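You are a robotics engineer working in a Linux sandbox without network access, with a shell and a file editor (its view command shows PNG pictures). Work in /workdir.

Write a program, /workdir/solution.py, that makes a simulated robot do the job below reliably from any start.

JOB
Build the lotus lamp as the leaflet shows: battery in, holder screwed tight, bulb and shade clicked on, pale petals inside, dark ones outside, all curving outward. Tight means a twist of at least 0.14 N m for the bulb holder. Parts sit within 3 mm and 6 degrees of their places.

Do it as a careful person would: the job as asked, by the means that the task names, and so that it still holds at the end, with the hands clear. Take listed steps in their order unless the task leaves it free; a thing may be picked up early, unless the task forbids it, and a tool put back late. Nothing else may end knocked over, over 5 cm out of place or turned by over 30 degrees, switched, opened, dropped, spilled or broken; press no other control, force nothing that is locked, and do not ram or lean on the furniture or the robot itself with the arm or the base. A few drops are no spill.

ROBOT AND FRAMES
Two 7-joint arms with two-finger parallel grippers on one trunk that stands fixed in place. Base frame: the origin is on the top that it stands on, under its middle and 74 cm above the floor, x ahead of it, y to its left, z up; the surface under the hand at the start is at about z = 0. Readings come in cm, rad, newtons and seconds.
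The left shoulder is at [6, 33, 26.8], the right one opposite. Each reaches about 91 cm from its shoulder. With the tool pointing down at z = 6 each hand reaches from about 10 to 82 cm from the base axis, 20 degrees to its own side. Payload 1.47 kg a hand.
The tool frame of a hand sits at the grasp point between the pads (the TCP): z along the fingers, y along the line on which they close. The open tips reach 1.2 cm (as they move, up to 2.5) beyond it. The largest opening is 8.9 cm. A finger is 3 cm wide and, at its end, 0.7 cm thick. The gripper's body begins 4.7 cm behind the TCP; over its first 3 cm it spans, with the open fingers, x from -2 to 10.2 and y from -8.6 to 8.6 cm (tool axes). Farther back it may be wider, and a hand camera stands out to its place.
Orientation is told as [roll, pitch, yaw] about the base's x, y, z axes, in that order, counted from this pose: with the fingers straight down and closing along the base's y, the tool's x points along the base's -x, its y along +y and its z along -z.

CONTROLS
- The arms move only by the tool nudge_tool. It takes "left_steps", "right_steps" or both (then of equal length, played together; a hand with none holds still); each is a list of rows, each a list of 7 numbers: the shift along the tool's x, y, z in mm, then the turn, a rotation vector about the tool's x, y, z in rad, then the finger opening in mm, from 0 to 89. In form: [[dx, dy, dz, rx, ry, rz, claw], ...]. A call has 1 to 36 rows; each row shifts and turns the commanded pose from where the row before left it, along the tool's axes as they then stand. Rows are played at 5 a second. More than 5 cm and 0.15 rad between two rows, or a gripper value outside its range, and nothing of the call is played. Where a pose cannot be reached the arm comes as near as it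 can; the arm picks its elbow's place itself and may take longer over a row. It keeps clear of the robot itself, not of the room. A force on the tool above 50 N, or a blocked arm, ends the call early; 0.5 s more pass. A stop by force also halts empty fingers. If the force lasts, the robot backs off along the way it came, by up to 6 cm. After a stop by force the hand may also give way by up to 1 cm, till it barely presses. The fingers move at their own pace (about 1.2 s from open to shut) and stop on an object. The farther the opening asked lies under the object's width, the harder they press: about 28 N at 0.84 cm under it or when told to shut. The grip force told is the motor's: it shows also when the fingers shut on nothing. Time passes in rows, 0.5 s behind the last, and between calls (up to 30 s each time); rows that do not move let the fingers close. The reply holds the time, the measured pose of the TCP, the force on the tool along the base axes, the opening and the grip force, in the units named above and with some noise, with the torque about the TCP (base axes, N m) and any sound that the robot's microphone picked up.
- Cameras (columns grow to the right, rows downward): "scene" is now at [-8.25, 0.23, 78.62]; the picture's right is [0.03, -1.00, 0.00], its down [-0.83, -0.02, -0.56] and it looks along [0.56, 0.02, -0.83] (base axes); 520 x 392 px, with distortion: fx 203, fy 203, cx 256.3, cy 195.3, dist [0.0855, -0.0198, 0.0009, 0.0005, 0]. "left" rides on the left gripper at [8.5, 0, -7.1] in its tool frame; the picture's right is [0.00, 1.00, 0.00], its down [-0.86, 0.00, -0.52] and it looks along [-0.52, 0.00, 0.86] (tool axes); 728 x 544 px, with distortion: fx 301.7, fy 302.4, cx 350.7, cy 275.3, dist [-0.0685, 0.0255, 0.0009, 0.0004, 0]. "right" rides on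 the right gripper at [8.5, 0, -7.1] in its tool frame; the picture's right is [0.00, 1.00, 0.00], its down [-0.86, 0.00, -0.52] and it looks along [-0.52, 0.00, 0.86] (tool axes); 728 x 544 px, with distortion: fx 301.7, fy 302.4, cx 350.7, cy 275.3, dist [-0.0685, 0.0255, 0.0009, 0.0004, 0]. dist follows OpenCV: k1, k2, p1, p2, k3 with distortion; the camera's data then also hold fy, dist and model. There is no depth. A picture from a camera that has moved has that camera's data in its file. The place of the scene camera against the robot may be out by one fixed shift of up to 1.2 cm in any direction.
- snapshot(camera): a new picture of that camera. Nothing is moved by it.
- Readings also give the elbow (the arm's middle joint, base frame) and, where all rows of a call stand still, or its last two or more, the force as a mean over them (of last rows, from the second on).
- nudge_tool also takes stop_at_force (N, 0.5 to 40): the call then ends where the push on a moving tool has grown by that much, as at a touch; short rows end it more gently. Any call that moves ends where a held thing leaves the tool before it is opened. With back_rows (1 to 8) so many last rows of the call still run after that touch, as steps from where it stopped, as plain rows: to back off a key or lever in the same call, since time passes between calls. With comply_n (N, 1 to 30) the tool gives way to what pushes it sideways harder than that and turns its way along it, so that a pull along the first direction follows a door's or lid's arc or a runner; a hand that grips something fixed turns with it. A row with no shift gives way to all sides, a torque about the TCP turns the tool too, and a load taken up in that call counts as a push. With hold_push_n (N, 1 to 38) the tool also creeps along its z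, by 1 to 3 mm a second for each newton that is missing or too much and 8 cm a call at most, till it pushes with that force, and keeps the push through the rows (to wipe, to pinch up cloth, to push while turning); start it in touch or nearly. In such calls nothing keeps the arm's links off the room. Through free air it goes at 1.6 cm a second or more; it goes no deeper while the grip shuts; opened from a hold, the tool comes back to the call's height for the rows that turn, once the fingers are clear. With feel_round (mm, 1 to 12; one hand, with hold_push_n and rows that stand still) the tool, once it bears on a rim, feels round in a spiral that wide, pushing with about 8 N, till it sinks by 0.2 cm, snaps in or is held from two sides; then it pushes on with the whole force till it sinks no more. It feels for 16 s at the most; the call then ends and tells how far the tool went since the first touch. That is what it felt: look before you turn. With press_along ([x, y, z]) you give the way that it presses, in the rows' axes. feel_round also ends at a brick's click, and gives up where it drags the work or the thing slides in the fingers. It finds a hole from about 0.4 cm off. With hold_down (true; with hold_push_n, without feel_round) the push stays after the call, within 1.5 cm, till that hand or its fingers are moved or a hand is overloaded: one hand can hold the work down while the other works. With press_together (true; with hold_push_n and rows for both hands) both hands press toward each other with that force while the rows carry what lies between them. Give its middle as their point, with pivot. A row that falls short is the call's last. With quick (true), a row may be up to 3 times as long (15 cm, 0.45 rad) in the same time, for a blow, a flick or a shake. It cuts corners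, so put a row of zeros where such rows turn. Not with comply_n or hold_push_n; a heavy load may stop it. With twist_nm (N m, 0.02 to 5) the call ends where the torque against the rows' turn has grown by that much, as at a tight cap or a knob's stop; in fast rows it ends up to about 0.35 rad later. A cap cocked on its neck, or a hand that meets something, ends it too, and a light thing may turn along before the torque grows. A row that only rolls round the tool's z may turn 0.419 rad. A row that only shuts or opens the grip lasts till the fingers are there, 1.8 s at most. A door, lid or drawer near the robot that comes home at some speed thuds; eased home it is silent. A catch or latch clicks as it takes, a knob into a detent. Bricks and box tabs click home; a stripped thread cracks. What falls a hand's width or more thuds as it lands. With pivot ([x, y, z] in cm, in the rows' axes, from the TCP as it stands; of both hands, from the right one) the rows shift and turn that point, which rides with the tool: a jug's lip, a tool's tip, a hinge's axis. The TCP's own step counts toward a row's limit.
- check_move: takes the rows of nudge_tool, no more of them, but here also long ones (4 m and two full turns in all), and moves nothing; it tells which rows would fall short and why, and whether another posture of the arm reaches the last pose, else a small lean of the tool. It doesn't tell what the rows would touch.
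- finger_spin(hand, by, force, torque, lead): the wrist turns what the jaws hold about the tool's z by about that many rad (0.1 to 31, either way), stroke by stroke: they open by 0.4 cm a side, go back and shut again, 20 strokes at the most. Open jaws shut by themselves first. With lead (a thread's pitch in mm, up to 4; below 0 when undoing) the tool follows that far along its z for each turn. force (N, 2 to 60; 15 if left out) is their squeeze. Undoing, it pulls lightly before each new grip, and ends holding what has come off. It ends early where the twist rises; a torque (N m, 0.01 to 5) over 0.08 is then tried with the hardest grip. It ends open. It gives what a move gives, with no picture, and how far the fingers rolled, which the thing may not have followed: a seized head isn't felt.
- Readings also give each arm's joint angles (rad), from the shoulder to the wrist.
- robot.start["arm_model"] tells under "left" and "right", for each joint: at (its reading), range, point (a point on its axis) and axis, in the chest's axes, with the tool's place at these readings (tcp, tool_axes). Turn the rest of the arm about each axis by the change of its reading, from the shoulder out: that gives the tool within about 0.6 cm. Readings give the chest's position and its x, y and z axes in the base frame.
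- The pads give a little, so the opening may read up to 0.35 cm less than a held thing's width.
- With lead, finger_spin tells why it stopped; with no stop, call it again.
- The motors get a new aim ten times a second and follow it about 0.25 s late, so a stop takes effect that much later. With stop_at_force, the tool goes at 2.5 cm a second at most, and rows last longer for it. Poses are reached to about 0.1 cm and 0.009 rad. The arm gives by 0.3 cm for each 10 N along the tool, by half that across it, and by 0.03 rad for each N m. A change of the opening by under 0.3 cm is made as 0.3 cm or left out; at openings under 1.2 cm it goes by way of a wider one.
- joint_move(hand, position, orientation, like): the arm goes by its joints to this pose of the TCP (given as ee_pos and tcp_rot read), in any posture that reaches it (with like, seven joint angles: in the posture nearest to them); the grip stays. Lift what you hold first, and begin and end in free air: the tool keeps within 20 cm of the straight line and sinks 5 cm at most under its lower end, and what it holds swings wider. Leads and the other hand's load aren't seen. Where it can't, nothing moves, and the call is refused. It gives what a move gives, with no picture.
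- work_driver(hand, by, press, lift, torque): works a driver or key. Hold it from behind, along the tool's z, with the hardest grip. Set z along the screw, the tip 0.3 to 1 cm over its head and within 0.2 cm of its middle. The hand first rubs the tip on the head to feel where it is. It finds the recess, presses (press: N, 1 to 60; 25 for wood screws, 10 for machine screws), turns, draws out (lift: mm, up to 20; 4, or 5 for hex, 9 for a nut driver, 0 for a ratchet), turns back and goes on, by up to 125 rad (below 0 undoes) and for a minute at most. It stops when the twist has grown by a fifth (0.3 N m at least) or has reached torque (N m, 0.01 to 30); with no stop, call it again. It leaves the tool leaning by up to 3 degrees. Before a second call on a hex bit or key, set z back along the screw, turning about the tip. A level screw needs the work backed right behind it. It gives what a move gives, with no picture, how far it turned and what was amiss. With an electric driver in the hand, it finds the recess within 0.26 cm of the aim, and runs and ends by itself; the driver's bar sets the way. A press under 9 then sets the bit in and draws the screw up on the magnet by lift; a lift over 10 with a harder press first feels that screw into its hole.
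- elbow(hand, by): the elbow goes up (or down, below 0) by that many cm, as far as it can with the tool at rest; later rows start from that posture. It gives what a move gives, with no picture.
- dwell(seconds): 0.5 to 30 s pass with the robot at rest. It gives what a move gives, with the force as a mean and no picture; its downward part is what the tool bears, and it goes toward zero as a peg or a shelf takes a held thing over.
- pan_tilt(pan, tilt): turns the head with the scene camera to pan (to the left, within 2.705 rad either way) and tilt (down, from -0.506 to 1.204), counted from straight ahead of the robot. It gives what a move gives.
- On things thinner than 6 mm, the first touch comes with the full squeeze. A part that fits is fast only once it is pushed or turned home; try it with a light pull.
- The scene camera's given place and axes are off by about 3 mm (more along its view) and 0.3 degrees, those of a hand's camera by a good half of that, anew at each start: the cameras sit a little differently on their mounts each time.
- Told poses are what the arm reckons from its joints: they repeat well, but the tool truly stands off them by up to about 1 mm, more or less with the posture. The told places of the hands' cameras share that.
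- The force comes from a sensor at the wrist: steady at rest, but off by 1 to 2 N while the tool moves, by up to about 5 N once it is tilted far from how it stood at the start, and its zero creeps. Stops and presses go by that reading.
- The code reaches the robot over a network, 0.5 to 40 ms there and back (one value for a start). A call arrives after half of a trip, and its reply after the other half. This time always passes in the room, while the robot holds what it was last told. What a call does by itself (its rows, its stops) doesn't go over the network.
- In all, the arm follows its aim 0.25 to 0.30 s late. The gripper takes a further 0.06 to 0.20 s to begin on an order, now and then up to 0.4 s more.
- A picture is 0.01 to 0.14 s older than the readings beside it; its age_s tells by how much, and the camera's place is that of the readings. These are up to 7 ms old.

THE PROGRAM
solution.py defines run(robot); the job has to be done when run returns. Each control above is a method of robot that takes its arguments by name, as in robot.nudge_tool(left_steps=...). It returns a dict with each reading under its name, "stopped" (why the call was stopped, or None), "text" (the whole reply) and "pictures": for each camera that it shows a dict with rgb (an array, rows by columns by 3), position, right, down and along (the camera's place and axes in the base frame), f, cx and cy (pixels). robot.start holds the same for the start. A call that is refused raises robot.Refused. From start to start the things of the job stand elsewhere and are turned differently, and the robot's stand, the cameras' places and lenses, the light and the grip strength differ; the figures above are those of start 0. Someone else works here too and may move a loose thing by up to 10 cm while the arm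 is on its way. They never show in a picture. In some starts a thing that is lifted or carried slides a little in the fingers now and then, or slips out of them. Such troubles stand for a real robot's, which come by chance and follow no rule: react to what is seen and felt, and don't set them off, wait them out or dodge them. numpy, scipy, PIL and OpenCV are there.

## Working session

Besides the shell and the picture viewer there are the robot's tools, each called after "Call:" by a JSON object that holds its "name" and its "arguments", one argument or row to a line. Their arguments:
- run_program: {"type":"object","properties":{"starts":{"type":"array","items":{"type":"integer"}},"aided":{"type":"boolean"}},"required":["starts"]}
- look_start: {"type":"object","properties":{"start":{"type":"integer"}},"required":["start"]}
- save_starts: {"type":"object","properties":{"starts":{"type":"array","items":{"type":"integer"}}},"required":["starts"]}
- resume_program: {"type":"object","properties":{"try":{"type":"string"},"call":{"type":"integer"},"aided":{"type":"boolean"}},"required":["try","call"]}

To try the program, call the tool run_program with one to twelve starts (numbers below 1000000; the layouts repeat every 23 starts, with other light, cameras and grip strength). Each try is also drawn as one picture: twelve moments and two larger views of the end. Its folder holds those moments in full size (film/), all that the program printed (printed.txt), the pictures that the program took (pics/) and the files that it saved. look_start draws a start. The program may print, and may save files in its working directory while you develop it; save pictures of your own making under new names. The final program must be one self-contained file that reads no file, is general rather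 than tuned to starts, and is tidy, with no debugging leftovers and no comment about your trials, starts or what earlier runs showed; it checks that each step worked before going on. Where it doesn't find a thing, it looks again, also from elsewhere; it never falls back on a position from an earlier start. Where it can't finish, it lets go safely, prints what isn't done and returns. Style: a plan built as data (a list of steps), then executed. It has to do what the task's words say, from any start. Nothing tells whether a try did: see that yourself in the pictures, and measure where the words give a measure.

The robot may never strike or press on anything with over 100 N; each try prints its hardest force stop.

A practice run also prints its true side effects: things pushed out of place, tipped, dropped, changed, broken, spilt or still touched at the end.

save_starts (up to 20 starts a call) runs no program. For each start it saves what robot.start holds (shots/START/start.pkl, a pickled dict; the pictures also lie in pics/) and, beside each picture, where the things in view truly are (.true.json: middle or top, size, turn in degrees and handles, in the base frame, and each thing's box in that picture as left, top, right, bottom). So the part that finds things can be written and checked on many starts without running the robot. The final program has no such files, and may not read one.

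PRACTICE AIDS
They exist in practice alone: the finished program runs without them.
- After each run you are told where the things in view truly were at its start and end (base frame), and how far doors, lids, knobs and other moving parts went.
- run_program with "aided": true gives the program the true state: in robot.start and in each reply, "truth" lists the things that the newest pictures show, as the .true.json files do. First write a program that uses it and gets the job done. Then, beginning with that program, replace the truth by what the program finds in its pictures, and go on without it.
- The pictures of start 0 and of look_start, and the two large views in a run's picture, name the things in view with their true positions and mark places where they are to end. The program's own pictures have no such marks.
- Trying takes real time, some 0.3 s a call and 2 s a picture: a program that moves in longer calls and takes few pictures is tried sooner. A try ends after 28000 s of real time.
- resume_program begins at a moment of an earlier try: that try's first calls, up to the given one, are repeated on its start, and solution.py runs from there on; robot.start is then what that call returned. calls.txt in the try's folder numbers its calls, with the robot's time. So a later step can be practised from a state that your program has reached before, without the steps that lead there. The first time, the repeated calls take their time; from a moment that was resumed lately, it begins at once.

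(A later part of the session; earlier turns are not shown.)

```bash
cd /workdir/runs; for s in 1 4 19; do echo "--- $s"; grep -E "RES|stopped|heard|leant" 022_start$s/log.txt | cut -c1-230; done
```

```text
--- 1
RES base [44.07  2.01 -0.  ] [-0. -0. -0.] [array([0.1 , 0.05, 0.  ]), array([-0.1 , -0.05, -0.  ])]
RES stock [43.07  2.01] [1, 1, 1, 1, 8, 8] cpu19 mem285
RES ==== battery in t58.4 cpu19
RES pick right battery [ 48.29 -42.44   1.3 ] w3.0/4.4 at[-1.48 -0.06 -0.53] tilt0.30 m1.72 endFalse
RES   pick s0.58 fill0.94 d[ 0.03  0.01 -0.13] r[ 0. -1. -0.] err[ 0.12 -0.03 -0.33] dtilt1
RES   pick s0.56 fill0.91 d[-0.01 -0.01  0.13] r[-0. -1. -0.] err[ 0.1  -0.05 -0.2 ] dtilt-0
RES   feel short0.00 F[-0.2 -0.2  1.3]
RES   squeeze True w2.96/3.04 g17.4
RES hand_over
RES   hand_over.measure 1v s0.39 foot[-0.22 -0.   -0.17] r[-162.   -0.  -72.] err[-0.01 -0.18 -0.29] dtilt8
RES   hand_over.measure 2v s0.42 foot[0.21 0.01 0.11] r[-0.  8.  0.] err[-0.01 -0.06  0.1 ] dtilt0
RES   feel short0.00 F[0.1 0.1 0.3]
RES   squeeze True w2.96/3.00 g17.5
RES   hand_over.measure 2v s0.58 foot[-0.15  0.06 -0.05] r[  0.  -0. -90.] err[0.13 0.   0.09] dtilt0
RES   bring.slipped 1v s0.62 foot[-0.06  0.   -0.03] r[0. 1. 0.] err[ 0.11 -0.02  0.01] dtilt1
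RES   slipped.measure 1v s0.60 foot[-0.05  0.01 -0.04] r[0. 1. 0.] err[ 0.1  -0.    0.03] dtilt1
RES   bring.slipped 1v s0.63 foot[-0.   -0.    0.01] r[-0.  1. -0.] err[0.09 0.01 0.03] dtilt1
RES   slipped.measure 1v s0.63 foot[-0. -0.  0.] r[ 0.  0. -0.] err[0.09 0.02 0.04] dtilt0
RES base moved [ 0.   -0.01  0.  ] [ 0. -0. -0.] 
#85 t123.2 nudge L [43.96, 2.12, 7.8] [-0.002, -0.005, -1.288] F[0.1, 0.1, 1.0] w2.96 g18.0 {'stop_at_force': 4} stopped in row 13 (left hand): the force on the tool changed by as much as was asked; the commanded pose now lies on 
RES   feel short0.24 F[0.1 0.1 1. ]
RES   lowered [0.05 0.03 0.58] F[0.1 0.1 1. ] w2.96
#89 t130.2 nudge L [43.95, 2.0, 8.73] [0.0, -0.009, -1.286] F[0.1, -0.2, 0.9] w0.0 g21.4 {'stop_at_force': 3} stopped in row 12 (left hand): the force on the tool changed by as much as was asked; the commanded pose now lies on the
RES   feel short0.61 F[ 0.1 -0.2  0.9]
RES   touch height0.01 snaps0
RES ==== holder screwed tight t132.7 cpu21
RES pick right holder [ 30.29 -35.55   2.84] w4.8/6.2 at[-0.    0.    3.89] tilt0.00 m2.12 endTrue
RES   pick s0.59 fill0.87 d[-0.   -0.04  0.  ] r[ 0.  0. -0.] 
RES   pick s0.57 fill0.89 d[0.05 0.05 0.14] r[-0. -0.  0.] 
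RES   feel short0.00 F[0.2 0.  0.3]
RES   squeeze True w4.81/4.80 g25.9
RES   bring.slipped 1v s0.60 foot[-0.01 -0.   -0.02] r[-0. -0. 60.] 
RES   slipped.measure 1v s0.60 foot[-0.   -0.   -0.01] r[-0. -0. 60.] 
RES   bring.slipped 1v s0.54 foot[-0.01 -0.01  0.02] r[-0. -1. -0.] 
RES   slipped.measure 1v s0.53 foot[ 0.01 -0.01  0.01] r[-0. -1. -0.] 
RES base moved [-0.01 -0.03  0.  ] [ 0. -0.  0.] 
#108 t155.6 nudge R [44.14, 2.06, 8.9] [-0.004, 0.01, 0.997] F[0.1, 0.4, 0.7] w4.81 g25.4 {'stop_at_force': 4} stopped in row 12 (right hand): the force on the tool changed by as much as was asked; the commanded pose now lies on t
RES   feel short0.58 F[0.1 0.4 0.7]
RES   lowered [-0.04  0.01  0.96] F[0.1 0.4 0.7] w4.81
#111 t232.5 finge R [44.03, 1.99, 8.12] [-0.003, -0.007, 2.056] F[0.2, 0.0, 0.0] w7.18 g0.1 {'by': 11, 'force': 25, 'torque': 0.2, 'lead': 2} fingers rolled: 7.47 | strokes: 5 | stopped: the twist at the wrist rose to the torque a
#114 t238.6 nudge R [44.14, 2.03, 10.58] [-0.001, 0.0, 2.056] F[0.0, -0.5, 1.1] w0.0 g19.8 {'stop_at_force': 3} stopped in row 11 (right hand): the force on the tool changed by as much as was asked; the commanded pose now lies on 
RES   feel short0.81 F[ 0.  -0.5  1.1]
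RES   touch height0.21 snaps0
RES ==== bulb clicked on t240.9 cpu22
RES pick left bulb [57.01  6.26  1.78] w1.6/2.4 at[-1.9  -0.02  0.23] tilt0.00 m1.42 endFalse
RES   pick s0.77 fill0.87 d[-0.08 -0.11 -0.13] r[-0. -1.  0.] 
RES   pick s0.75 fill0.87 d[ 0.   -0.04 -0.03] r[-0.  1.  0.] 
RES   feel short0.00 F[-0.5  0.3  1.2]
RES   squeeze True w1.55/1.58 g17.2
RES hand_over
RES   hand_over.measure 1v s0.53 foot[ 0.03  0.   -0.09] r[-179.   -0.    8.] 
RES   hand_over.measure 2v s0.62 foot[ 0.09 -0.   -0.09] r[-0.  1. -0.] 
RES   feel short0.00 F[ 0.6 -0.1  0.6]
RES   squeeze True w1.92/2.00 g17.4
RES   hand_over.measure 2v s0.24 foot[-0.    0.03 -0.06] r[-1. -1. 60.] 
RES !!!! Trouble the bulb in the right hand is not to be made out
RES show
RES   show.measure 2v s0.26 foot[-0.19  0.03  0.48] r[ 1.  2. 60.] 
RES   bring.slipped 1v s0.22 foot[-0.09  0.   -0.05] r[ 0. -0. -0.] 
RES show
RES   show.measure 2v s0.27 foot[ 0.35  0.   -0.56] r[-0. -3.  0.] 
RES   bring.slipped 1v s0.30 foot[-0.   -0.    0.01] r[ 0. -0. -0.] 
RES   slipped.measure 1v s0.29 foot[ 0.01 -0.    0.  ] r[ 0.  0. -0.] 
RES   bring.slipped 1v s0.30 foot[-0.02 -0.    0.04] r[ 0. -1. -0.] 
RES   slipped.measure 1v s0.28 foot[ 0.01 -0.    0.01] r[ 0.  0. -0.] 
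RES base moved [ 0.   -0.05  0.  ] [ 0.  0. -1.] 
#159 t302.9 nudge R [43.99, 2.02, 12.18] [-0.002, 0.012, 2.99] F[0.5, -0.1, 0.1] w1.92 g17.7 {'stop_at_force': 4} stopped in row 6 (right hand): the force on the tool changed by as much as was asked; the commanded pose now lies on
RES   feel short0.84 F[ 0.5 -0.1  0.1]
RES   lowered [-0.56  0.54 -0.1 ] F[-0.5  7.8  5.3] w1.92
#164 t326.5 nudge R [44.26, 1.44, 14.4] [0.014, 0.0, 2.988] F[0.5, 0.3, 0.7] w0.0 g21.1 {'stop_at_force': 3} stopped in row 6 (right hand): the force on the tool changed by as much as was asked; the commanded pose now lies on the 
RES   feel short1.02 F[0.5 0.3 0.7]
RES   touch height0.26 snaps0
RES !!!! Changed the bulb does not click
RES stock [44.52  1.28] [0, 0, 0, 1, 8, 8] cpu29 mem285
RES end cpu29 mem285
--- 4
RES base [43.98  2.09 -0.  ] [-0. -0. -0.] [array([-0.04,  0.03,  0.  ]), array([ 0.04, -0.03, -0.  ])]
RES stock [42.98  2.09] [1, 1, 1, 1, 8, 8] cpu18 mem276
RES ==== battery in t60.9 cpu18
RES pick right battery [ 37.34 -34.06   2.52] w3.0/4.4 at[-0.    0.    4.37] tilt0.01 m2.12 endTrue
RES   pick s0.52 fill0.80 d[ 0.06  0.04 -0.14] r[-0.  0. -0.] err[ 0.    0.07 -0.22] dtilt1
RES   pick s0.57 fill0.79 d[-0.   -0.05  0.01] r[ 0. -0. -0.] err[-0.    0.02 -0.21] dtilt0
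RES   feel short0.00 F[-0.2  0.3  0.2]
RES   squeeze True w3.0/3.00 g15.6
RES   bring.slipped 1v s0.61 foot[-0.06 -0.   -0.13] r[ 0.  0. 60.] err[ 0.03  0.07 -0.12] dtilt0
RES   slipped.measure 1v s0.60 foot[-0.07 -0.   -0.09] r[ 0.  0. 60.] err[ 0.04  0.07 -0.16] dtilt0
RES   bring.slipped 1v s0.56 foot[-0.04  0.01 -0.03] r[0. 0. 0.] err[ 0.03  0.04 -0.05] dtilt-1
RES   slipped.measure 1v s0.55 foot[-0.03  0.01 -0.03] r[0. 0. 0.] err[ 0.03  0.04 -0.05] dtilt-1
RES base moved [-0.02 -0.02  0.  ] [ 0.  0. -0.] 
#71 t103.9 nudge R [43.91, 2.04, 7.85] [-0.002, -0.007, 0.494] F[0.1, -0.1, 0.4] w3.0 g15.9 {'stop_at_force': 4} stopped in row 13 (right hand): the force on the tool changed by as much as was asked; the commanded pose now lies on
RES   feel short0.36 F[ 0.1 -0.1  0.4]
RES   lowered [ 0.09 -0.04  0.7 ] F[ 0.1 -0.1  0.4] w3.0
#75 t110.7 nudge R [43.86, 2.06, 8.78] [0.003, -0.002, 0.499] F[-0.4, 0.0, 0.6] w0.0 g18.7 {'stop_at_force': 3} stopped in row 12 (right hand): the force on the tool changed by as much as was asked; the commanded pose now lies on 
RES   feel short0.66 F[-0.4  0.   0.6]
RES   touch height0.05 snaps0
RES ==== holder screwed tight t113.2 cpu19
RES pick right holder [ 62.96 -24.57   3.11] w4.8/6.2 at[0.   0.   3.89] tilt0.01 m2.12 endTrue
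RES   pick s0.51 fill0.72 d[ 0.05  0.05 -0.1 ] r[-0.  0. -0.] 
RES   pick s0.56 fill0.84 d[-0.01  0.03  0.01] r[-0.  0. -0.] 
RES   feel short0.00 F[-0.2  0.   0.2]
RES   squeeze True w4.8/4.80 g21.4
RES   bring.slipped 1v s0.52 foot[ 0.03 -0.01 -0.08] r[  0.   0. 120.] 
RES   slipped.measure 1v s0.50 foot[ 0.   -0.01 -0.06] r[  0.   0. 120.] 
RES   bring.slipped 1v s0.54 foot[-0.07  0.02  0.02] r[ 0. -0.  0.] 
RES   slipped.measure 1v s0.54 foot[-0.02  0.02 -0.  ] r[ 0. -0.  0.] 
RES base moved [ 0.02 -0.    0.  ] [ 0.  0. -0.] 
#93 t136.1 nudge R [43.97, 2.04, 8.83] [0.0, 0.0, 0.499] F[-0.6, 0.0, 0.5] w4.8 g20.8 {'stop_at_force': 4} stopped in row 12 (right hand): the force on the tool changed by as much as was asked; the commanded pose now lies on the r
RES   feel short0.56 F[-0.6  0.   0.5]
RES   lowered [ 0.02 -0.05  0.95] F[-0.6  0.   0.5] w4.8
#96 t220.4 finge R [44.1, 2.06, 8.19] [-0.009, 0.011, -2.646] F[-0.3, 0.1, -0.3] w7.15 g0.1 {'by': 11, 'force': 25, 'torque': 0.2, 'lead': 2} fingers rolled: 7.383 | strokes: 5 | stopped: the twist at the wrist rose to the torque 
#99 t226.5 nudge R [43.96, 2.13, 10.5] [0.002, -0.002, -2.646] F[-0.5, 0.0, 0.5] w0.0 g20.7 {'stop_at_force': 3} stopped in row 11 (right hand): the force on the tool changed by as much as was asked; the commanded pose now lies on
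RES   feel short0.72 F[-0.5  0.   0.5]
RES   touch height0.12 snaps0
RES ==== bulb clicked on t228.8 cpu20
RES pick right bulb [59.56 -4.03  1.89] w1.6/3.0 at[-1.83  0.01  0.27] tilt0.00 m1.99 endFalse
RES   pick s0.84 fill0.89 d[ 0.09 -0.02 -0.18] r[-0. -1. -0.] 
RES   pick s0.80 fill0.89 d[-0.04 -0.02 -0.03] r[-0.  1.  0.] 
RES   feel short0.00 F[-0.5  0.   1.5]
RES   squeeze True w1.56/1.58 g16.8
RES hand_over
RES   hand_over.measure 1v s0.63 foot[-0.16 -0.01  0.04] r[179.  -0. -17.] 
RES   hand_over.measure 2v s0.64 foot[ 0.   -0.   -0.01] r[-0. -0. -0.] 
RES   feel short0.00 F[-0.1 -0.1  0. ]
RES   squeeze True w1.92/2.00 g16.5
RES   hand_over.measure 2v s0.58 foot[-0.15 -0.   -0.15] r[ -7.  -2. 150.] 
RES   bring.slipped 1v s0.36 foot[-1.27  0.   -0.4 ] r[ -0. -29.  -0.] 
RES show
RES   show.measure 2v s0.54 foot[ 0.14  0.   -0.  ] r[-0.  4. -0.] 
RES   bring.slipped 1v s0.33 foot[-0.05  0.    0.04] r[ 0. -0.  0.] 
RES   slipped.measure 1v s0.32 foot[-0.  0.  0.] r[ 0. -0.  0.] 
RES   bring.slipped 1v s0.34 foot[0.03 0.   0.01] r[-0.  1.  0.] 
RES   slipped.measure 1v s0.33 foot[0.01 0.   0.  ] r[-0.  0.  0.] 
RES base moved [0.04 0.01 0.  ] [ 0.  0. -0.] 
#138 t273.7 nudge L [43.91, 2.03, 12.02] [-0.003, 0.035, 2.997] F[-0.4, 0.0, 0.1] w1.92 g16.7 {'stop_at_force': 4} stopped in row 7 (left hand): the force on the tool changed by as much as was asked; the commanded pose now lies on
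RES   feel short0.76 F[-0.4  0.   0.1]
RES   lowered [ 0.21 -0.12 -0.4 ] F[-1.6 -0.2  8.4] w1.88
#143 t297.8 nudge L [43.94, 2.16, 14.24] [-0.004, 0.002, 2.999] F[-0.1, 0.2, 1.0] w0.0 g22.0 {'stop_at_force': 3} stopped in row 7 (left hand): the force on the tool changed by as much as was asked; the commanded pose now lies on 
RES   feel short0.71 F[-0.1  0.2  1. ]
RES   touch height0.10 snaps0
RES !!!! Changed the bulb does not click
RES stock [43.83  2.23] [0, 0, 0, 1, 8, 8] cpu26 mem276
RES !!!! Missing no bulb is to be seen
RES stock [43.02  2.07] [0, 0, 0, 1, 8, 8] cpu44 mem285
RES end cpu44 mem285
--- 19
RES base [43.92 -3.04 -0.  ] [-0.  0. -0.] [array([-0.06, -0.03,  0.  ]), array([ 0.06,  0.03, -0.  ])]
RES stock [42.92 -3.04] [1, 1, 1, 1, 8, 8] cpu23 mem277
RES ==== battery in t57.5 cpu23
RES pick right battery [ 34.03 -47.11   1.66] w3.0/4.4 at[-1.28  0.01  0.05] tilt0.00 m2.02 endFalse
RES   pick s0.46 fill0.90 d[ 0.18 -0.   -0.12] r[ 0.  0. -0.] err[0.11 0.08 0.04] dtilt-2
RES   pick s0.49 fill0.89 d[-0.1  -0.09 -0.1 ] r[ 0.  2. -0.] err[ 0.01 -0.01 -0.05] dtilt-1
RES   feel short0.00 F[-0.1  0.   0. ]
RES   squeeze True w2.95/3.04 g24.0
RES hand_over
RES   hand_over.measure 1v s0.61 foot[-0.13 -0.01 -0.07] r[180.  -0.  -6.] err[-0.02 -0.07 -0.21] dtilt-90
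RES   hand_over.measure 2v s0.67 foot[ 0.06 -0.   -0.02] r[ 0.  0. -0.] err[-0.02 -0.08 -0.07] dtilt-90
RES   feel short0.00 F[ 0.1  0.1 -0.1]
RES   squeeze True w3.0/3.00 g26.9
RES   hand_over.measure 2v s0.67 foot[ 0.   -0.04  0.06] r[ -1.  -0. 150.] err[-0.09 -0.04 -0.1 ] dtilt-90
RES   bring.slipped 1v s0.59 foot[0.07 0.   0.04] r[0. 1. 0.] err[-0.05  0.06 -0.12] dtilt-179
RES   slipped.measure 1v s0.54 foot[0.03 0.   0.03] r[-0.  0.  0.] err[-0.04  0.06 -0.1 ] dtilt-180
RES   bring.slipped 1v s0.65 foot[ 0.   -0.   -0.02] r[ 0.  1. -0.] err[-0.11  0.05 -0.12] dtilt-179
RES   slipped.measure 1v s0.62 foot[-0.02 -0.   -0.02] r[ 0.  0. -0.] err[-0.1   0.05 -0.12] dtilt-179
RES base moved [-0.04  0.02  0.  ] [ 0. -0.  0.] 
RES   feel short0.00 F[-0.1  0.9  2.7]
RES   lowered [ 0.05 -0.06  0.46] F[-0.1  0.9  2.7] w3.0
#89 t132.5 nudge L [43.95, -2.97, 8.73] [0.0, 0.002, 1.5] F[-0.1, 0.1, 0.5] w0.0 g21.1 {'stop_at_force': 3} stopped in row 12 (left hand): the force on the tool changed by as much as was asked; the commanded pose now lies on the r
RES   feel short0.61 F[-0.1  0.1  0.5]
RES   touch height0.01 snaps0
RES ==== holder screwed tight t134.9 cpu25
RES pick right holder [ 31.58 -32.69   3.09] w4.8/6.2 at[-0.    0.    3.89] tilt0.01 m2.12 endTrue
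RES   pick s0.59 fill0.83 d[ 0.03  0.02 -0.08] r[ 0. -0. -0.] 
RES   pick s0.59 fill0.82 d[0.01 0.   0.02] r[ 0. -0. -0.] 
RES   feel short0.00 F[-0.2  0.   0. ]
RES   squeeze True w4.75/4.80 g27.3
RES   bring.slipped 1v s0.54 foot[ 0.04 -0.01 -0.06] r[-0.  1. -0.] 
RES   slipped.measure 1v s0.54 foot[-0.01 -0.01 -0.03] r[-0.  0. -0.] 
RES   bring.slipped 1v s0.57 foot[-0.03  0.   -0.01] r[0. 0. 0.] 
RES   slipped.measure 1v s0.58 foot[-0.02  0.   -0.01] r[0. 0. 0.] 
RES base moved [ 0.05 -0.02  0.  ] [ 0.  0. -0.] 
#108 t159.8 nudge R [43.83, -3.05, 8.87] [-0.004, -0.009, -0.001] F[-0.2, 0.0, 0.5] w4.75 g27.5 {'stop_at_force': 4} stopped in row 12 (right hand): the force on the tool changed by as much as was asked; the commanded pose now lie
RES   feel short0.59 F[-0.2  0.   0.5]
RES   lowered [ 0.02 -0.01  0.98] F[-0.2  0.   0.5] w4.75
#111 t245.6 finge R [43.96, -3.08, 8.19] [0.001, -0.007, -3.105] F[0.1, 0.1, -0.1] w7.03 g0.0 {'by': 11, 'force': 25, 'torque': 0.2, 'lead': 2} fingers rolled: 7.557 | strokes: 5 | stopped: the twist at the wrist rose to the torqu
#114 t251.9 nudge R [43.88, -3.08, 10.37] [0.0, -0.003, -3.105] F[-0.1, 0.0, 0.8] w0.0 g19.6 {'stop_at_force': 3} stopped in row 12 (right hand): the force on the tool changed by as much as was asked; the commanded pose now lies o
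RES   feel short0.60 F[-0.1  0.   0.8]
RES   touch height-0.00 snaps0
RES ==== bulb clicked on t254.3 cpu26
RES pick left bulb [36.79 35.51  1.78] w1.6/3.0 at[-1.99  0.    0.33] tilt0.00 m1.84 endFalse
RES   pick s0.80 fill0.88 d[ 0.04  0.   -0.1 ] r[ 1. -0.  0.] 
RES   pick s0.76 fill0.90 d[-0.    0.04 -0.  ] r[ 1.  0. -0.] 
RES   feel short0.00 F[0.1 0.3 0.2]
RES   squeeze True w1.56/1.58 g16.4
RES hand_over
RES   hand_over.measure 1v s0.58 foot[-0.11  0.   -0.11] r[179.   0. -18.] 
RES   hand_over.measure 2v s0.66 foot[-0.09 -0.    0.07] r[-0. -2. -0.] 
RES   feel short0.00 F[ 0.2  0.1 -0.4]
RES   squeeze True w1.92/2.00 g17.9
RES   hand_over.measure 2v s0.35 foot[-0.27  0.05 -0.16] r[-12.  -0. 180.] 
RES   bring.slipped 1v s0.21 foot[-1.19  0.   -0.38] r[  0. -29.   0.] 
RES show
RES   show.measure 2v s0.19 foot[-0.68  0.    0.56] r[ 0. -5.  0.] 
RES !!!! Trouble the bulb in the right hand is not to be made out
RES show
RES   show.measure 2v s0.17 foot[-1.17  0.   -0.49] r[  0. -29.   0.] 
RES !!!! Trouble the bulb in the right hand is not to be made out
RES show
RES   show.measure 2v s0.26 foot[-1.1   0.   -0.57] r[  0. -29.   0.] 
RES   bring.slipped 1v s0.30 foot[-0.01  0.   -0.01] r[ 0. -0. -0.] 
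RES   slipped.measure 1v s0.29 foot[-0. -0. -0.] r[-0. -0. -0.] 
RES   bring.slipped 1v s0.29 foot[-0.03  0.   -0.03] r[ 0. -0.  0.] 
RES   slipped.measure 1v s0.29 foot[-0.01  0.   -0.01] r[0. 0. 0.] 
RES base moved [-0.05 -0.12  0.  ] [-0.  0. -1.] 
#166 t322.3 nudge R [44.62, -4.04, 11.43] [0.003, 0.644, -0.794] F[0.3, 0.1, 0.1] w1.88 g17.5 {'stop_at_force': 4} stopped in row 7 (right hand): the force on the tool changed by as much as was asked; the commanded pose now lies o
RES   feel short0.67 F[0.3 0.1 0.1]
#167 t328.4 nudge R [45.32, -4.6, 10.64] [0.0, 0.681, -0.776] F[0.5, -0.2, 0.1] w1.88 g18.3 {'hold_push_n': 8, 'feel_round': 4, 'press_along': [-0.6003990382810869, -0.0023990980985433563, 0.7996969670815682]} the right tool went 
RES   lowered [ 0.78  0.05 -0.23] F[ 0.5 -0.2  0.1] w1.88
RES   feel short0.00 F[ 0.3  0.2 -0.2]
RES   touch height-0.61 snaps0
RES end cpu29 mem277
```

```bash
cd /workdir/runs; sed -n '/==== bulb/,$p' 022_start4/log.txt | grep -v snap | cut -c1-420 | sed -n '28,62p'; for s in 7 13; do echo "--- $s"; grep -E "RES|stopped|heard|leant" 022_start$s/log.txt | cut -c1-200; done
```

```text
#122 t256.2 nudge R [43.97, -20.65, 30.04] [0.005, 0.433, -1.571] F[-0.3, 0.1, -0.2] w8.45 g0.0  
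RES   hand_over.measure 2v s0.58 foot[-0.15 -0.   -0.15] r[ -7.  -2. 150.] 
#125 t258.0 nudge R [39.97, -37.98, 28.04] [0.0, 0.002, -1.883] F[-0.5, 0.4, 0.0] w8.88 g0.0  
#126 t260.2 nudge L [43.92, 2.34, 14.25] [-0.002, 0.094, 1.997] F[-0.1, 0.2, 0.1] w1.92 g16.5  
RES   bring.slipped 1v s0.36 foot[-1.27  0.   -0.4 ] r[ -0. -29.  -0.] 
RES show
#128 t261.9 nudge L [43.78, 14.17, 24.32] [0.002, 0.098, 2.597] F[0.0, 0.1, 0.0] w1.92 g16.4  
#130 t266.0 joint R [43.94, 6.14, 32.35] [0.003, -0.783, 1.569] F[-0.3, 0.1, -0.3] w8.88 g0.1 q[ 0.6 -0.1  0.   2.1  0.9  0.9  1.7]  
RES   show.measure 2v s0.54 foot[ 0.14  0.   -0.  ] r[-0.  4. -0.] 
#132 t268.3 joint R [39.96, -38.05, 27.99] [0.0, 0.0, 1.202] F[-0.1, 0.0, -0.1] w8.88 g0.1 q[ 0.5 -0.5 -0.5  2.3 -0.3  1.3  2. ]  
#133 t269.8 nudge L [43.93, 1.99, 14.21] [-0.005, 0.034, 2.997] F[0.0, -0.3, 0.2] w1.92 g16.6  
RES   bring.slipped 1v s0.33 foot[-0.05  0.    0.04] r[ 0. -0.  0.] 
RES   slipped.measure 1v s0.32 foot[-0.  0.  0.] r[ 0. -0.  0.] 
#135 t270.9 nudge L [43.91, 2.07, 13.46] [-0.002, 0.035, 2.997] F[0.2, 0.1, 0.1] w1.92 g15.9  
RES   bring.slipped 1v s0.34 foot[0.03 0.   0.01] r[-0.  1.  0.] 
RES   slipped.measure 1v s0.33 foot[0.01 0.   0.  ] r[-0.  0.  0.] 
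RES base moved [0.04 0.01 0.  ] [ 0.  0. -0.] 
#137 t271.8 nudge L [43.9, 2.04, 12.81] [-0.002, 0.035, 2.997] F[-0.1, 0.2, 0.1] w1.92 g15.8  
#138 t273.7 nudge L [43.91, 2.03, 12.02] [-0.003, 0.035, 2.997] F[-0.4, 0.0, 0.1] w1.92 g16.7 {'stop_at_force': 4} stopped in row 7 (left hand): the force on the tool changed by as much as was asked; the commanded pose now lies on the row's line, as far along as the tool got
RES   feel short0.76 F[-0.4  0.   0.1]
#139 t291.0 nudge L [43.75, 2.22, 11.01] [0.002, 0.031, 3.0] F[-1.6, -0.2, 8.4] w1.88 g16.2 {'hold_push_n': 8, 'feel_round': 4, 'press_along': [-0.034992854604336196, 0.0029981581903284586, 0.99938306528283]} the left tool went since the first touch: [-0.21, 0.22, -0.54]
RES   lowered [ 0.21 -0.12 -0.4 ] F[-1.6 -0.2  8.4] w1.88
#140 t293.1 nudge L [43.74, 2.18, 11.11] [0.002, 0.031, 3.0] F[0.2, 0.1, 0.2] w3.04 g0.1  
#141 t294.6 nudge L [44.02, 2.21, 15.76] [-0.004, 0.002, 2.999] F[-0.2, -0.1, 0.2] w3.04 g0.0  
#142 t296.0 nudge L [44.03, 2.22, 15.75] [-0.004, 0.002, 2.999] F[0.0, 0.1, 0.3] w0.0 g21.6  
#143 t297.8 nudge L [43.94, 2.16, 14.24] [-0.004, 0.002, 2.999] F[-0.1, 0.2, 1.0] w0.0 g22.0 {'stop_at_force': 3} stopped in row 7 (left hand): the force on the tool changed by as much as was asked; the commanded pose now lies on the row's line, as far along as the tool got
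RES   feel short0.71 F[-0.1  0.2  1. ]
#144 t300.0 nudge L [44.14, 1.97, 14.2] [0.0, 0.007, 2.999] F[-0.1, 0.1, 9.6] w0.0 g21.9 {'hold_push_n': 10} 
#145 t302.1 nudge L [44.16, 1.87, 14.12] [0.003, 0.01, 2.997] F[-0.5, -0.2, 16.1] w0.0 g21.8 {'hold_push_n': 16} 
#146 t304.3 nudge L [44.19, 1.84, 14.11] [0.005, 0.012, 2.997] F[-0.9, 0.4, 20.1] w0.0 g22.1 {'hold_push_n': 20} 
#147 t306.4 nudge L [44.26, 1.77, 14.13] [0.005, 0.014, 2.998] F[-1.5, 2.1, 24.5] w0.0 g21.9 {'hold_push_n': 24} 
#148 t308.6 nudge L [44.28, 1.77, 14.12] [0.005, 0.014, 2.997] F[-1.9, 2.1, 27.9] w0.0 g21.6 {'hold_push_n': 28} 
#149 t310.8 nudge L [44.32, 1.77, 14.12] [0.005, 0.014, 2.997] F[-3.6, 3.9, 32.8] w0.0 g21.2 {'hold_push_n': 32} 
#150 t312.1 nudge L [44.08, 2.16, 14.23] [0.0, 0.002, 3.006] F[-0.6, -0.1, 5.8] w0.0 g21.7  
#151 t313.3 nudge L [44.0, 2.11, 19.86] [-0.004, -0.003, 3.0] F[-0.4, 1.1, 0.1] w6.28 g0.0  
--- 7
RES base [44.03 -2.91 -0.  ] [-0.  0.  0.] [array([-0.08, -0.01, -0.01]), array([0.08, 0.01, 0.01])]
RES stock [43.03 -2.91] [1, 1, 1, 1, 8, 8] cpu16 mem267
RES ==== pale petal in socket 1 t55.7 cpu16
RES pick right pale petal [ 49.83 -15.89   1.45] w1.6/3.0 at[ 0.    1.45 -0.07] tilt0.01 m2.01 endFalse
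RES   pick s0.90 fill0.91 d[-0.13 -0.07 -0.06] r[-0. -0.  0.] err[ 0.    0.04 -0.01] dtilt2 dyaw-0
RES   pick s0.92 fill0.92 d[-0.04  0.05  0.01] r[-1.  0.  0.] err[-0.04  0.09  0.01] dtilt1 dyaw-0
RES   feel short0.00 F[0.  0.  0.2]
RES   squeeze True w1.61/1.60 g12.7
RES hand_over
RES   hand_over.measure 1v s0.81 foot[ 0.14 -0.14  0.14] r[ 0. -2.  1.] err[-0.02  0.17 -0.11] dtilt3 dyaw-1
RES   hand_over.measure 2v s0.80 foot[-0.1   0.01  0.22] r[0. 3. 0.] err[-0.02  0.18 -0.14] dtilt0 dyaw-0
RES   feel short0.00 F[0.7 0.8 0.5]
RES   squeeze True w0.44/0.55 g26.3
RES   hand_over.measure 2v s0.86 foot[ 0.05  0.14 -0.06] r[-1.  1. -1.] err[-0.03  0.11  0.05] dtilt-0 dyaw1
RES   bring.slipped 1v s0.77 foot[ 0.3   0.1  -0.17] r[-1.  2.  2.] err[0.03 0.14 0.28] dtilt1 dyaw-2
RES   slipped.measure 1v s0.80 foot[0.07 0.04 0.03] r[0. 0. 0.] err[0.01 0.14 0.09] dtilt-1 dyaw-0
RES   bring.slipped 1v s0.85 foot[ 0.03  0.03 -0.07] r[-0.  0.  1.] err[0.06 0.16 0.14] dtilt-1 dyaw-1
RES   slipped.measure 1v s0.75 foot[-0.02  0.01 -0.01] r[ 0. -0.  0.] err[0.06 0.17 0.08] dtilt-1 dyaw-0
RES base moved [-0.04  0.04 -0.  ] [ 0.  0. -0.] 
#84 t117.5 nudge L [51.16, -2.87, 13.72] [-0.143, -0.01, -1.565] F[-0.4, 0.7, 0.6] w0.44 g26.6 {'stop_at_force': 4} stopped in row 14 (left hand): the force on the tool changed by as much as was asked
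RES   feel short0.26 F[-0.4  0.7  0.6]
RES   lowered [-0.01  0.03  0.01] F[-0.4  0.7  0.6] w0.44
RES   in_place s0.70 fill0.87 d[ 0.03  0.01 -0.02] r[-2. -0. -0.] err[-0.    0.15 -0.  ] dtilt-0 dyaw-0
RES ==== pale petal in socket 3 t121.1 cpu19
RES pick right pale petal [62.02 -5.5   1.38] w1.6/3.0 at[ 0.    1.61 -0.11] tilt0.04 m2.15 endFalse
RES   pick s0.91 fill0.93 d[-0.02 -0.04 -0.01] r[-0.  0.  1.] err[ 0.1   0.06 -0.03] dtilt0 dyaw1
RES   pick s0.91 fill0.93 d[-0.06  0.01 -0.02] r[1. 0. 1.] err[ 0.04  0.07 -0.05] dtilt1 dyaw1
RES   feel short0.00 F[-0.1  0.   0.3]
RES   squeeze True w1.56/1.60 g13.0
RES hand_over
RES !!!! Trouble joint_move was refused: it found no way there; nothing moved
RES hand_over
RES !!!! Trouble joint_move was refused: it found no way there; nothing moved
RES hand_over
RES put_down
#105 t147.5 nudge R [57.99, -11.77, 3.54] [0.04, 0.0, 1.949] F[0.5, -0.2, 0.6] w1.56 g12.7 {'stop_at_force': 3} stopped in row 13 (right hand): the force on the tool changed by as much as was asked; t
RES   feel short0.04 F[ 0.5 -0.2  0.6]
RES stock [ 59.99 -16.82] [1, 1, 1, 1, 7, 8] cpu23 mem267
RES end cpu23 mem267
--- 13
RES base [43.99  2.09  0.  ] [-0. -0. -0.] [array([-0.01, -0.03, -0.  ]), array([0.01, 0.03, 0.  ])]
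RES stock [42.99  2.09] [1, 1, 1, 1, 8, 8] cpu16 mem284
RES ==== pale petal in socket 1 t62.9 cpu16
RES pick right pale petal [ 39.81 -12.26   1.6 ] w4.4/5.8 at[0.   3.1  5.82] tilt0.03 m1.89 endFalse
RES   pick s0.83 fill0.91 d[-0.04 -0.03  0.04] r[ 2. -0.  0.] err[-0.03  0.11  0.25] dtilt3 dyaw-0
RES   pick s0.83 fill0.93 d[ 0.02 -0.03 -0.07] r[-0. -0. -1.] err[-0.    0.08  0.18] dtilt3 dyaw-0
RES   feel short0.00 F[ 0.1 -0.4 -0.5]
RES   squeeze True w4.3/4.44 g7.3
RES hand_over
RES   hand_over.measure 1v s0.68 foot[-0.14  0.14  0.35] r[ 1. -1.  1.] err[-0.05  0.21  0.09] dtilt1 dyaw-0
RES   hand_over.measure 2v s0.67 foot[-0.03  0.01  0.08] r[ 0. -0.  0.] err[-0.05  0.26  0.08] dtilt0 dyaw-0
RES   feel short0.00 F[ 0.3 -0.5 -0.3]
RES   squeeze True w0.45/0.55 g26.2
RES   hand_over.measure 2v s0.76 foot[0.05 0.06 0.14] r[-1.  0. -0.] err[-0.02  0.13  0.01] dtilt1 dyaw0
RES   bring.slipped 1v s0.88 foot[ 0.06  0.03 -0.02] r[-0.  0.  1.] err[0.02 0.04 0.02] dtilt0 dyaw0
RES   slipped.measure 1v s0.87 foot[0.02 0.02 0.01] r[-0.  0.  0.] err[ 0.02  0.04 -0.01] dtilt0 dyaw1
RES   bring.slipped 1v s0.81 foot[-0.   -0.03 -0.03] r[-0.  0.  1.] err[-0.03  0.09  0.08] dtilt0 dyaw-1
RES   slipped.measure 1v s0.81 foot[-0.02 -0.03 -0.01] r[ 0. -0.  0.] err[-0.02  0.09  0.06] dtilt0 dyaw-0
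RES base moved [-0.03 -0.01  0.  ] [-0.  0.  0.] 
#85 t120.6 nudge L [51.17, 2.06, 13.91] [-0.14, -0.005, -1.571] F[0.0, -0.3, 0.4] w0.45 g26.0 {'stop_at_force': 4} stopped in row 14 (left hand): the force on the tool changed by as much as was asked;
RES   feel short0.25 F[ 0.  -0.3  0.4]
RES   lowered [0.01 0.02 0.  ] F[ 0.  -0.3  0.4] w0.45
RES   in_place s0.72 fill0.88 d[ 0.12  0.05 -0.03] r[-2. -0. -0.] err[-0.04  0.14 -0.01] dtilt0 dyaw-0
RES ==== pale petal in socket 3 t124.3 cpu18
RES pick right pale petal [59.84 -9.86  1.6 ] w1.6/3.0 at[-0.    1.41 -0.03] tilt0.05 m2.27 endFalse
RES   pick s0.93 fill0.94 d[ 0.04  0.   -0.05] r[-1.  0.  1.] err[-0.02  0.04  0.15] dtilt-0 dyaw0
RES   pick s0.92 fill0.93 d[ 0.01  0.03 -0.02] r[0. 0. 1.] err[-0.01  0.07  0.13] dtilt-0 dyaw0
RES   feel short0.00 F[ 0.4 -0.4 -0.2]
RES   squeeze True w1.57/1.60 g13.0
RES hand_over
RES !!!! Trouble joint_move was refused: it found no way there; nothing moved
RES hand_over
RES !!!! Trouble joint_move was refused: it found no way there; nothing moved
RES hand_over
RES put_down
RES   feel short0.00 F[-0.4 -1.   1.2]
RES stock [59.99 -9.89] [1, 1, 1, 1, 7, 8] cpu22 mem284
RES end cpu22 mem284
```

```bash
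cd /workdir/runs; grep -l -i "heard" 0*/log.txt; for f in $(grep -l -i heard 01*/log.txt); do echo $f; grep -B6 -A2 -i "heard" $f | cut -c1-260 | head -24; done; grep -B3 -A1 REFUSED 022_start7/log.txt | cut -c1-250 | head; grep -n joint_move 022_start7/calls.txt | tail -5 | cut -c1-400
```

```text
008_start0/log.txt
009_start0/log.txt
010_start0/log.txt
015_start0/log.txt
017_start0/log.txt
022_start12/log.txt
010_start0/log.txt
RES 0.6 1.56 16.5 1.56 15.8 False
#23 t36.2 nudge R [63.09, -13.88, 3.54] [0.002, -0.001, -1.831] F[-0.1, 0.1, 0.5] w2.81 g0.0  
#24 t38.0 nudge R [63.07, -13.89, 3.65] [0.002, -0.001, -1.831] F[0.0, 0.1, 0.1] w1.56 g19.0  
#25 t40.2 nudge R [63.07, -13.89, 3.65] [0.002, -0.001, -1.831] F[0.3, 0.2, 0.3] w1.56 g18.9  
RES 0.8 1.56 19.0 1.56 18.9 False
#26 t41.4 nudge R [63.07, -13.89, 3.65] [0.002, -0.001, -1.831] F[0.0, 0.0, 0.4] w2.77 g0.2  
#27 t42.7 nudge R [63.07, -13.89, 3.65] [0.002, -0.001, -1.831] F[0.0, 0.2, 0.2] w1.4 g27.9  heard: crack
#28 t44.9 nudge R [63.07, -13.89, 3.65] [0.002, 0.0, -1.831] F[0.0, 0.1, 0.5] w1.36 g27.8  
RES 9 1.4 27.9 1.36 27.8 True
--
RES 0.45 4.29 16.6 4.29 16.3 False
#55 t90.2 nudge R [61.1, 7.16, 3.54] [-0.002, 0.0, 2.149] F[0.0, -0.1, 0.5] w5.34 g0.0  
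#56 t92.1 nudge R [61.12, 7.17, 3.57] [-0.002, 0.0, 2.15] F[-0.6, -0.3, 2.7] w4.13 g16.6  
#57 t94.3 nudge R [61.13, 7.17, 3.57] [-0.002, 0.0, 2.15] F[-0.4, -0.1, 2.7] w4.13 g16.9  
RES 0.6 4.13 16.6 4.13 16.9 False
#58 t95.5 nudge R [61.07, 7.1, 3.43] [-0.002, 0.0, 2.15] F[0.0, 0.1, 0.3] w5.38 g0.0  
#59 t97.4 nudge R [61.1, 7.11, 3.58] [-0.004, 0.0, 2.15] F[-0.6, 0.1, 2.6] w4.02 g24.6  heard: crack
#60 t99.6 nudge R [61.1, 7.12, 3.58] [-0.004, 0.0, 2.15] F[-0.2, 0.2, 2.8] w4.02 g23.9  
RES 0.8 4.02 24.6 4.02 23.9 True
015_start0/log.txt
RES s14 pull 0.15 0.0 [-4.  -2.2 12.3]
#84 t361.5 nudge R [44.1, -2.9, 13.35] [0.0, 0.003, -2.616] F[-2.6, -1.2, 9.0] w4.33 g27.3  
RES s14 pull 0.3 0.009999999999999787 [-2.6 -1.2  9. ]
#85 t362.5 nudge R [44.1, -2.9, 13.35] [0.0, 0.005, -2.617] F[-2.0, -0.5, 7.0] w4.33 g27.3  
RES s14 pull 0.45 0.009999999999999787 [-2.  -0.5  7. ]
#86 t364.1 nudge R [44.12, -2.89, 13.34] [0.0, 0.002, -2.616] F[-4.3, -2.7, 14.1] w4.33 g27.7  
#87 t366.7 nudge R [44.12, -2.86, 13.22] [0.0, 0.007, -2.617] F[-7.7, -5.3, 20.2] w4.33 g27.4 {'hold_push_n': 20} heard: snap
RES shade press 20 [44.12 -2.86 13.22] [-7.7 -5.3 20.2] 
#88 t367.4 nudge R [44.12, -2.85, 13.22] [0.0, 0.007, -2.617] F[-7.4, -5.6, 20.0] w4.33 g27.5  
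017_start0/log.txt
#5 t246.3 nudge R [44.02, -2.96, 15.37] [0.0, -0.002, -2.332] F[0.0, 0.2, -0.4] w0.0 g22.7  
#6 snap right
#7 t249.5 nudge R [44.02, -2.92, 14.25] [0.0, -0.002, -2.332] F[-0.3, 0.2, 0.3] w0.0 g21.6 {'stop_at_force': 3} stopped in row 13 (right hand): the force on the tool changed by as much as was asked; the commanded pose now lies on the row's line, as far along a
RES touch [44.02 -2.92 14.25] 11.824136013499785
#8 t251.7 nudge R [44.26, -2.84, 14.19] [0.002, 0.007, -2.332] F[-0.3, 0.0, 10.4] w0.0 g22.5 {'hold_push_n': 10} 
RES tip press 10 [44.26 -2.84 14.19] [-0.3  0.  10.4] [-0.02 -0.02  0.  ] 0.0 22.5 None ['stopped', 'text', 'clock', 'chest position', 'chest axes', 'head pan, tilt', 'pictures']
#9 t253.9 nudge R [44.21, -2.82, 14.11] [0.0, 0.007, -2.332] F[-3.1, -1.3, 16.2] w0.0 g22.1 {'hold_push_n': 16} heard: snap
RES tip press 16 [44.21 -2.82 14.11] [-3.1 -1.3 16.2] [-0.08  0.05 -0.01] 0.0 22.1 snap ['stopped', 'text', 'clock', 'chest position', 'chest axes', 'head pan, tilt', 'heard', 'pictures']
#10 snap right
#11 t255.7 nudge R [44.01, -2.99, 16.11] [0.002, -0.003, -2.331] F[-0.3, -0.1, -0.3] w0.0 g22.6  
#98 t139.0 nudge R [59.84, -0.54, 5.58] [0.017, -0.016, 1.949] F[-0.2, 0.0, 0.1] w1.56 g13.2  
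#99 t140.3 nudge R [60.48, -0.31, 15.62] [0.039, 0.0, 1.948] F[-0.1, -0.5, 0.4] w1.56 g12.7  
RES hand_over
#100 joint_move REFUSED it found no way there; nothing moved
pale petal in socket 3: joint_move was refused: it found no way there; nothing moved
RES !!!! Trouble joint_move was refused: it found no way there; nothing moved
RES hand_over
#101 joint_move REFUSED it found no way there; nothing moved
pale petal in socket 3: joint_move was refused: it found no way there; nothing moved
RES !!!! Trouble joint_move was refused: it found no way there; nothing moved
67:67 95.5 s joint_move
79:79 111.9 s joint_move
89:89 124.6 s joint_move
90:90 129.5 s joint_move
113:113 161.4 s joint_move
```

```bash
cd /workdir/runs; grep -E "RES|stopped|heard|leant" 022_start12/log.txt | cut -c1-170 | sed -n '38,200p'
```

```text
RES   bring.slipped 1v s0.75 foot[ 0.05  0.02 -0.07] r[-0.  1. -2.] err[-0.04 -0.04  0.08] dtilt-0 dyaw2
RES   slipped.measure 1v s0.76 foot[-0.02  0.04 -0.01] r[-1. -0. -0.] err[-0.   -0.03  0.02] dtilt-0 dyaw1
RES base moved [ 0.04 -0.01 -0.  ] [-0. -0. -0.] 
#120 t166.3 nudge L [44.17, 9.03, 15.24] [0.147, -0.001, 3.133] F[-0.1, -0.2, 0.6] w0.47 g26.5 {'stop_at_force': 4} stopped in row 6 (left hand): the force on the tool ch
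RES   feel short1.90 F[-0.1 -0.2  0.6]
RES   lowered [ 0.35 -0.08 -0.01] F[2.  0.3 5.4] w0.47
RES   in_place s0.74 fill0.90 d[0.02 0.06 0.01] r[-3.  0.  2.] err[ 0.06 -0.13  0.02] dtilt1 dyaw2
RES ==== pale petal in socket 5 t188.4 cpu28
RES pick right pale petal [59.15 -3.32  1.44] w1.6/3.0 at[-0.    1.87  0.36] tilt0.30 m1.90 endFalse
RES   pick s0.94 fill0.93 d[0.03 0.01 0.01] r[-2. -0. -1.] err[ 0.07 -0.01  0.05] dtilt-0 dyaw-0
RES   pick s0.91 fill0.93 d[ 0.01 -0.01  0.03] r[ 0.  0. -0.] err[ 0.08 -0.02  0.08] dtilt-0 dyaw-0
RES   feel short0.00 F[ 0.1 -0.6  0.6]
RES   squeeze True w1.55/1.60 g11.1
RES hand_over
RES   hand_over.measure 1v s0.79 foot[ 0.01  0.02 -0.04] r[ 0. -5.  0.] err[ 0.06  0.1  -0.06] dtilt2 dyaw-0
RES   hand_over.measure 2v s0.74 foot[-0.06 -0.02  0.18] r[-0.  3. -0.] err[ 0.06  0.   -0.04] dtilt-0 dyaw-0
RES   feel short0.00 F[-0.4 -0.7  2.1]
RES   squeeze True w0.47/0.55 g25.6
RES   hand_over.measure 2v s0.84 foot[-0.05  0.19 -0.06] r[-1. -0. -0.] err[0.04 0.02 0.07] dtilt1 dyaw-0
RES   bring.slipped 1v s0.71 foot[0.17 0.02 0.02] r[-0.  1.  1.] err[ 0.09  0.03 -0.02] dtilt1 dyaw-0
RES   slipped.measure 1v s0.69 foot[0.1  0.   0.03] r[-0.  0.  0.] err[ 0.08  0.05 -0.03] dtilt0 dyaw0
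RES   bring.slipped 1v s0.72 foot[ 0.03 -0.08 -0.04] r[0. 1. 2.] err[ 0.09 -0.    0.01] dtilt0 dyaw-1
RES   slipped.measure 1v s0.70 foot[ 0.   -0.07 -0.01] r[0. 0. 0.] err[ 0.04 -0.04 -0.03] dtilt1 dyaw1
RES base moved [0.1  0.01 0.  ] [-0. -0.  0.] 
#156 t232.6 nudge L [37.05, 1.97, 13.64] [-0.143, -0.004, 1.562] F[-0.1, -0.4, 0.7] w0.43 g26.4 {'stop_at_force': 4} stopped in row 14 (left hand): the force on the tool 
RES   feel short0.24 F[-0.1 -0.4  0.7]
RES   lowered [ 0.   -0.01 -0.01] F[-0.1 -0.4  0.7] w0.43
RES   in_place s0.74 fill0.91 d[-0.1  -0.09 -0.01] r[-3. -0. -2.] err[ 0.17 -0.14  0.  ] dtilt1 dyaw-2
RES ==== dark petal in socket 1 t236.3 cpu31
RES pick right dark petal [37.99 19.81  2.54] w1.8/3.2 at[-0.89 -1.4   1.15] tilt0.00 m1.56 endFalse
RES   pick s0.88 fill0.89 d[ 0.1  -0.05 -0.03] r[ 1. -1. -0.] err[ 0.09 -0.03 -0.09] dtilt-1 dyaw1
RES   pick s0.87 fill0.89 d[ 0.   -0.01 -0.02] r[-1.  0. -0.] err[ 0.09 -0.04 -0.11] dtilt-0 dyaw0
RES   feel short0.00 F[ 0.  -0.8  1.3]
RES   squeeze True w2.05/1.79 g21.0
#170 t250.8 nudge R [33.41, 15.79, 5.41] [0.012, 0.005, -2.601] F[-0.2, -0.6, 0.3] w1.3 g0.1  stopped in row 3 (right hand): the held thing left the tool; the commanded p
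RES !!!! Trouble the dark petal has slipped out of the right hand
RES stock [33.27 15.68] [1, 1, 1, 1, 5, 7] cpu32 mem283
RES pick left dark petal [41.96 30.04  7.07] w0.6/1.9 at[ 0.    4.06 11.57] tilt0.23 m2.12 endTrue
RES   pick s0.61 fill0.73 d[ 0.01 -0.   -0.02] r[-0.  1. -0.] err[ 0.06  0.04 -0.05] dtilt0 dyaw0
RES   pick s0.61 fill0.76 d[-0.02 -0.01 -0.  ] r[ 0. -0. -0.] err[ 0.05  0.03 -0.05] dtilt0 dyaw0
RES   feel short0.00 F[ 0.3 -0.4  0.2]
RES   squeeze True w0.58/0.55 g26.3
RES   bring.slipped 1v s0.71 foot[-0.11  0.21  0.01] r[-1.  0. -1.] err[ 0.05 -0.11 -0.11] dtilt-1 dyaw1
RES   slipped.measure 1v s0.68 foot[-0.09  0.17 -0.  ] r[-1. -0. -1.] err[ 0.01 -0.09 -0.1 ] dtilt-1 dyaw0
RES   bring.slipped 1v s0.62 foot[-0.07  0.1  -0.02] r[-1.  0.  1.] err[ 0.06 -0.21 -0.06] dtilt-0 dyaw-0
RES   slipped.measure 1v s0.61 foot[-0.08  0.06 -0.01] r[-0. -0. -0.] err[ 0.04 -0.17 -0.06] dtilt-1 dyaw1
RES base moved [-0.13 -0.05  0.  ] [0. 0. 0.] 
RES   feel short0.00 F[ 0.  -0.4  3.3]
RES   lowered [ 0.02 -0.   -0.08] F[ 0.  -0.4  3.3] w0.58
RES   in_place s0.75 fill0.70 d[ 0.11  0.09 -0.07] r[-2. -0.  1.] err[-0.03 -0.08  0.04] dtilt-0 dyaw2
RES ==== dark petal in socket 3 t291.9 cpu34
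RES pick left dark petal [59.36 12.29  1.46] w1.6/3.0 at[-0.   -2.21  1.08] tilt0.06 m1.67 endFalse
RES   pick s0.80 fill0.86 d[-0.13 -0.06  0.03] r[-1.  0.  0.] err[-0.08 -0.07 -0.01] dtilt-0 dyaw-0
RES   pick s0.80 fill0.85 d[-0.02 -0.    0.07] r[-1.  1.  1.] err[-0.1  -0.08  0.06] dtilt0 dyaw-0
RES   feel short0.00 F[ 0.  -0.6  0.9]
RES   squeeze True w1.58/1.60 g13.3
RES hand_over
RES   hand_over.measure 1v s0.60 foot[0.03 0.03 0.31] r[2. 0. 0.] err[ 0.06 -0.04  0.17] dtilt-1 dyaw1
RES   hand_over.measure 2v s0.64 foot[ 0.01  0.   -0.06] r[-1. -1. -0.] err[ 0.07 -0.08  0.17] dtilt0 dyaw0
RES   feel short0.00 F[ 0.1 -1.  -0.4]
RES   squeeze True w0.5/0.55 g26.2
RES   hand_over.measure 2v s0.73 foot[0.03 0.17 0.04] r[-1.  0. -0.] err[ 0.08 -0.12  0.09] dtilt0 dyaw1
RES   bring.slipped 1v s0.70 foot[ 0.01  0.08 -0.03] r[-0.  1. -0.] err[-0.    0.05  0.11] dtilt1 dyaw1
RES   slipped.measure 1v s0.70 foot[-0.03  0.05 -0.01] r[-0.  0. -0.] err[-0.02  0.02  0.1 ] dtilt0 dyaw1
RES   bring.slipped 1v s0.66 foot[ 0.02 -0.03 -0.02] r[ 0.  0. -0.] err[-0.01 -0.03  0.17] dtilt0 dyaw1
RES   slipped.measure 1v s0.67 foot[ 0.01 -0.03 -0.  ] r[ 0.  0. -0.] err[-0.01 -0.03  0.16] dtilt0 dyaw1
RES base moved [0.08 0.   0.  ] [-0. -0. -0.] 
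#230 t335.2 nudge R [39.63, 12.61, 16.19] [-0.213, -0.005, 0.381] F[-0.1, -0.5, 0.5] w0.5 g27.0 {'stop_at_force': 4} stopped in row 5 (right hand): the force on the tool 
RES   feel short1.98 F[-0.1 -0.5  0.5]
#231 t338.0 nudge R [39.6, 12.82, 14.51] [-0.223, 0.0, 0.374] F[-0.2, -1.2, 1.1] w0.5 g26.6 {'hold_push_n': 8, 'feel_round': 4, 'press_along': [0.004999979166692696, 0.21
RES   lowered [-0.05  0.08  0.11] F[-0.2 -1.2  1.1] w0.5
RES   in_place s0.79 fill0.74 d[-0.08  0.2  -0.06] r[-2.  0.  0.] err[ 0.   -0.05  0.05] dtilt-0 dyaw1
RES ==== dark petal in socket 5 t341.7 cpu36
RES pick left dark petal [54.18 26.34  2.73] w1.8/3.2 at[ 0.24 -1.34 -0.27] tilt0.21 m1.31 endFalse
RES   pick s0.76 fill0.85 d[ 0.03 -0.07  0.04] r[1. 1. 1.] err[ 0.11 -0.03  0.07] dtilt-1 dyaw-0
RES   pick s0.74 fill0.86 d[ 0.01 -0.01  0.07] r[0. 0. 0.] err[ 0.12 -0.04  0.14] dtilt-2 dyaw-1
RES   feel short0.00 F[ 0.  -0.7  0.8]
RES   squeeze True w1.73/1.76 g10.6
#246 t359.6 nudge L [53.11, 33.98, 16.17] [0.206, 0.005, 2.086] F[0.2, -0.5, 0.5] w1.3 g0.0  heard: thud | stopped in row 3 (left hand): the held thing left the tool; the
RES !!!! Trouble the dark petal has slipped out of the left hand
RES stock [53.11 34.02] [1, 1, 1, 1, 5, 5] cpu40 mem283
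RES pick left dark petal [53.18 31.75  3.39] w1.9/3.3 at[-0.   -2.85  2.6 ] tilt0.31 m1.77 endFalse
RES   pick s0.84 fill0.86 d[-0.   -0.02  0.13] r[ 2. -0. -0.] err[ 0.08 -0.07  0.12] dtilt-2 dyaw0
RES   pick s0.80 fill0.86 d[-0.02  0.01 -0.02] r[-1. -0. -0.] err[ 0.06 -0.06  0.1 ] dtilt-1 dyaw0
RES   feel short0.00 F[ 0.  -0.6 -0.3]
RES   squeeze False w2.48/1.89 g24.8
RES !!!! Changed the dark petal was missed
RES stock [53.16 31.74] [1, 1, 1, 1, 5, 5] cpu45 mem283
RES pick left dark petal [52.57 12.02  2.33] w1.8/3.2 at[ 0.35 -1.89  1.24] tilt0.19 m1.23 endFalse
RES   pick s0.83 fill0.82 d[-0.05  0.04  0.01] r[0. 0. 0.] err[ 0.02 -0.15  0.04] dtilt0 dyaw-1
RES   pick s0.82 fill0.85 d[0.01 0.01 0.07] r[-0. -0. -0.] err[ 0.03 -0.14  0.11] dtilt1 dyaw-0
RES   feel short0.00 F[-0.1 -0.2  0.9]
RES   squeeze True w1.58/1.84 g16.2
#284 t410.5 nudge L [54.23, 18.4, 15.64] [-0.194, -0.002, -1.469] F[0.3, -0.6, 0.8] w1.12 g0.1  heard: thud | stopped in row 3 (left hand): the held thing left the tool; 
RES end cpu46 mem283
```

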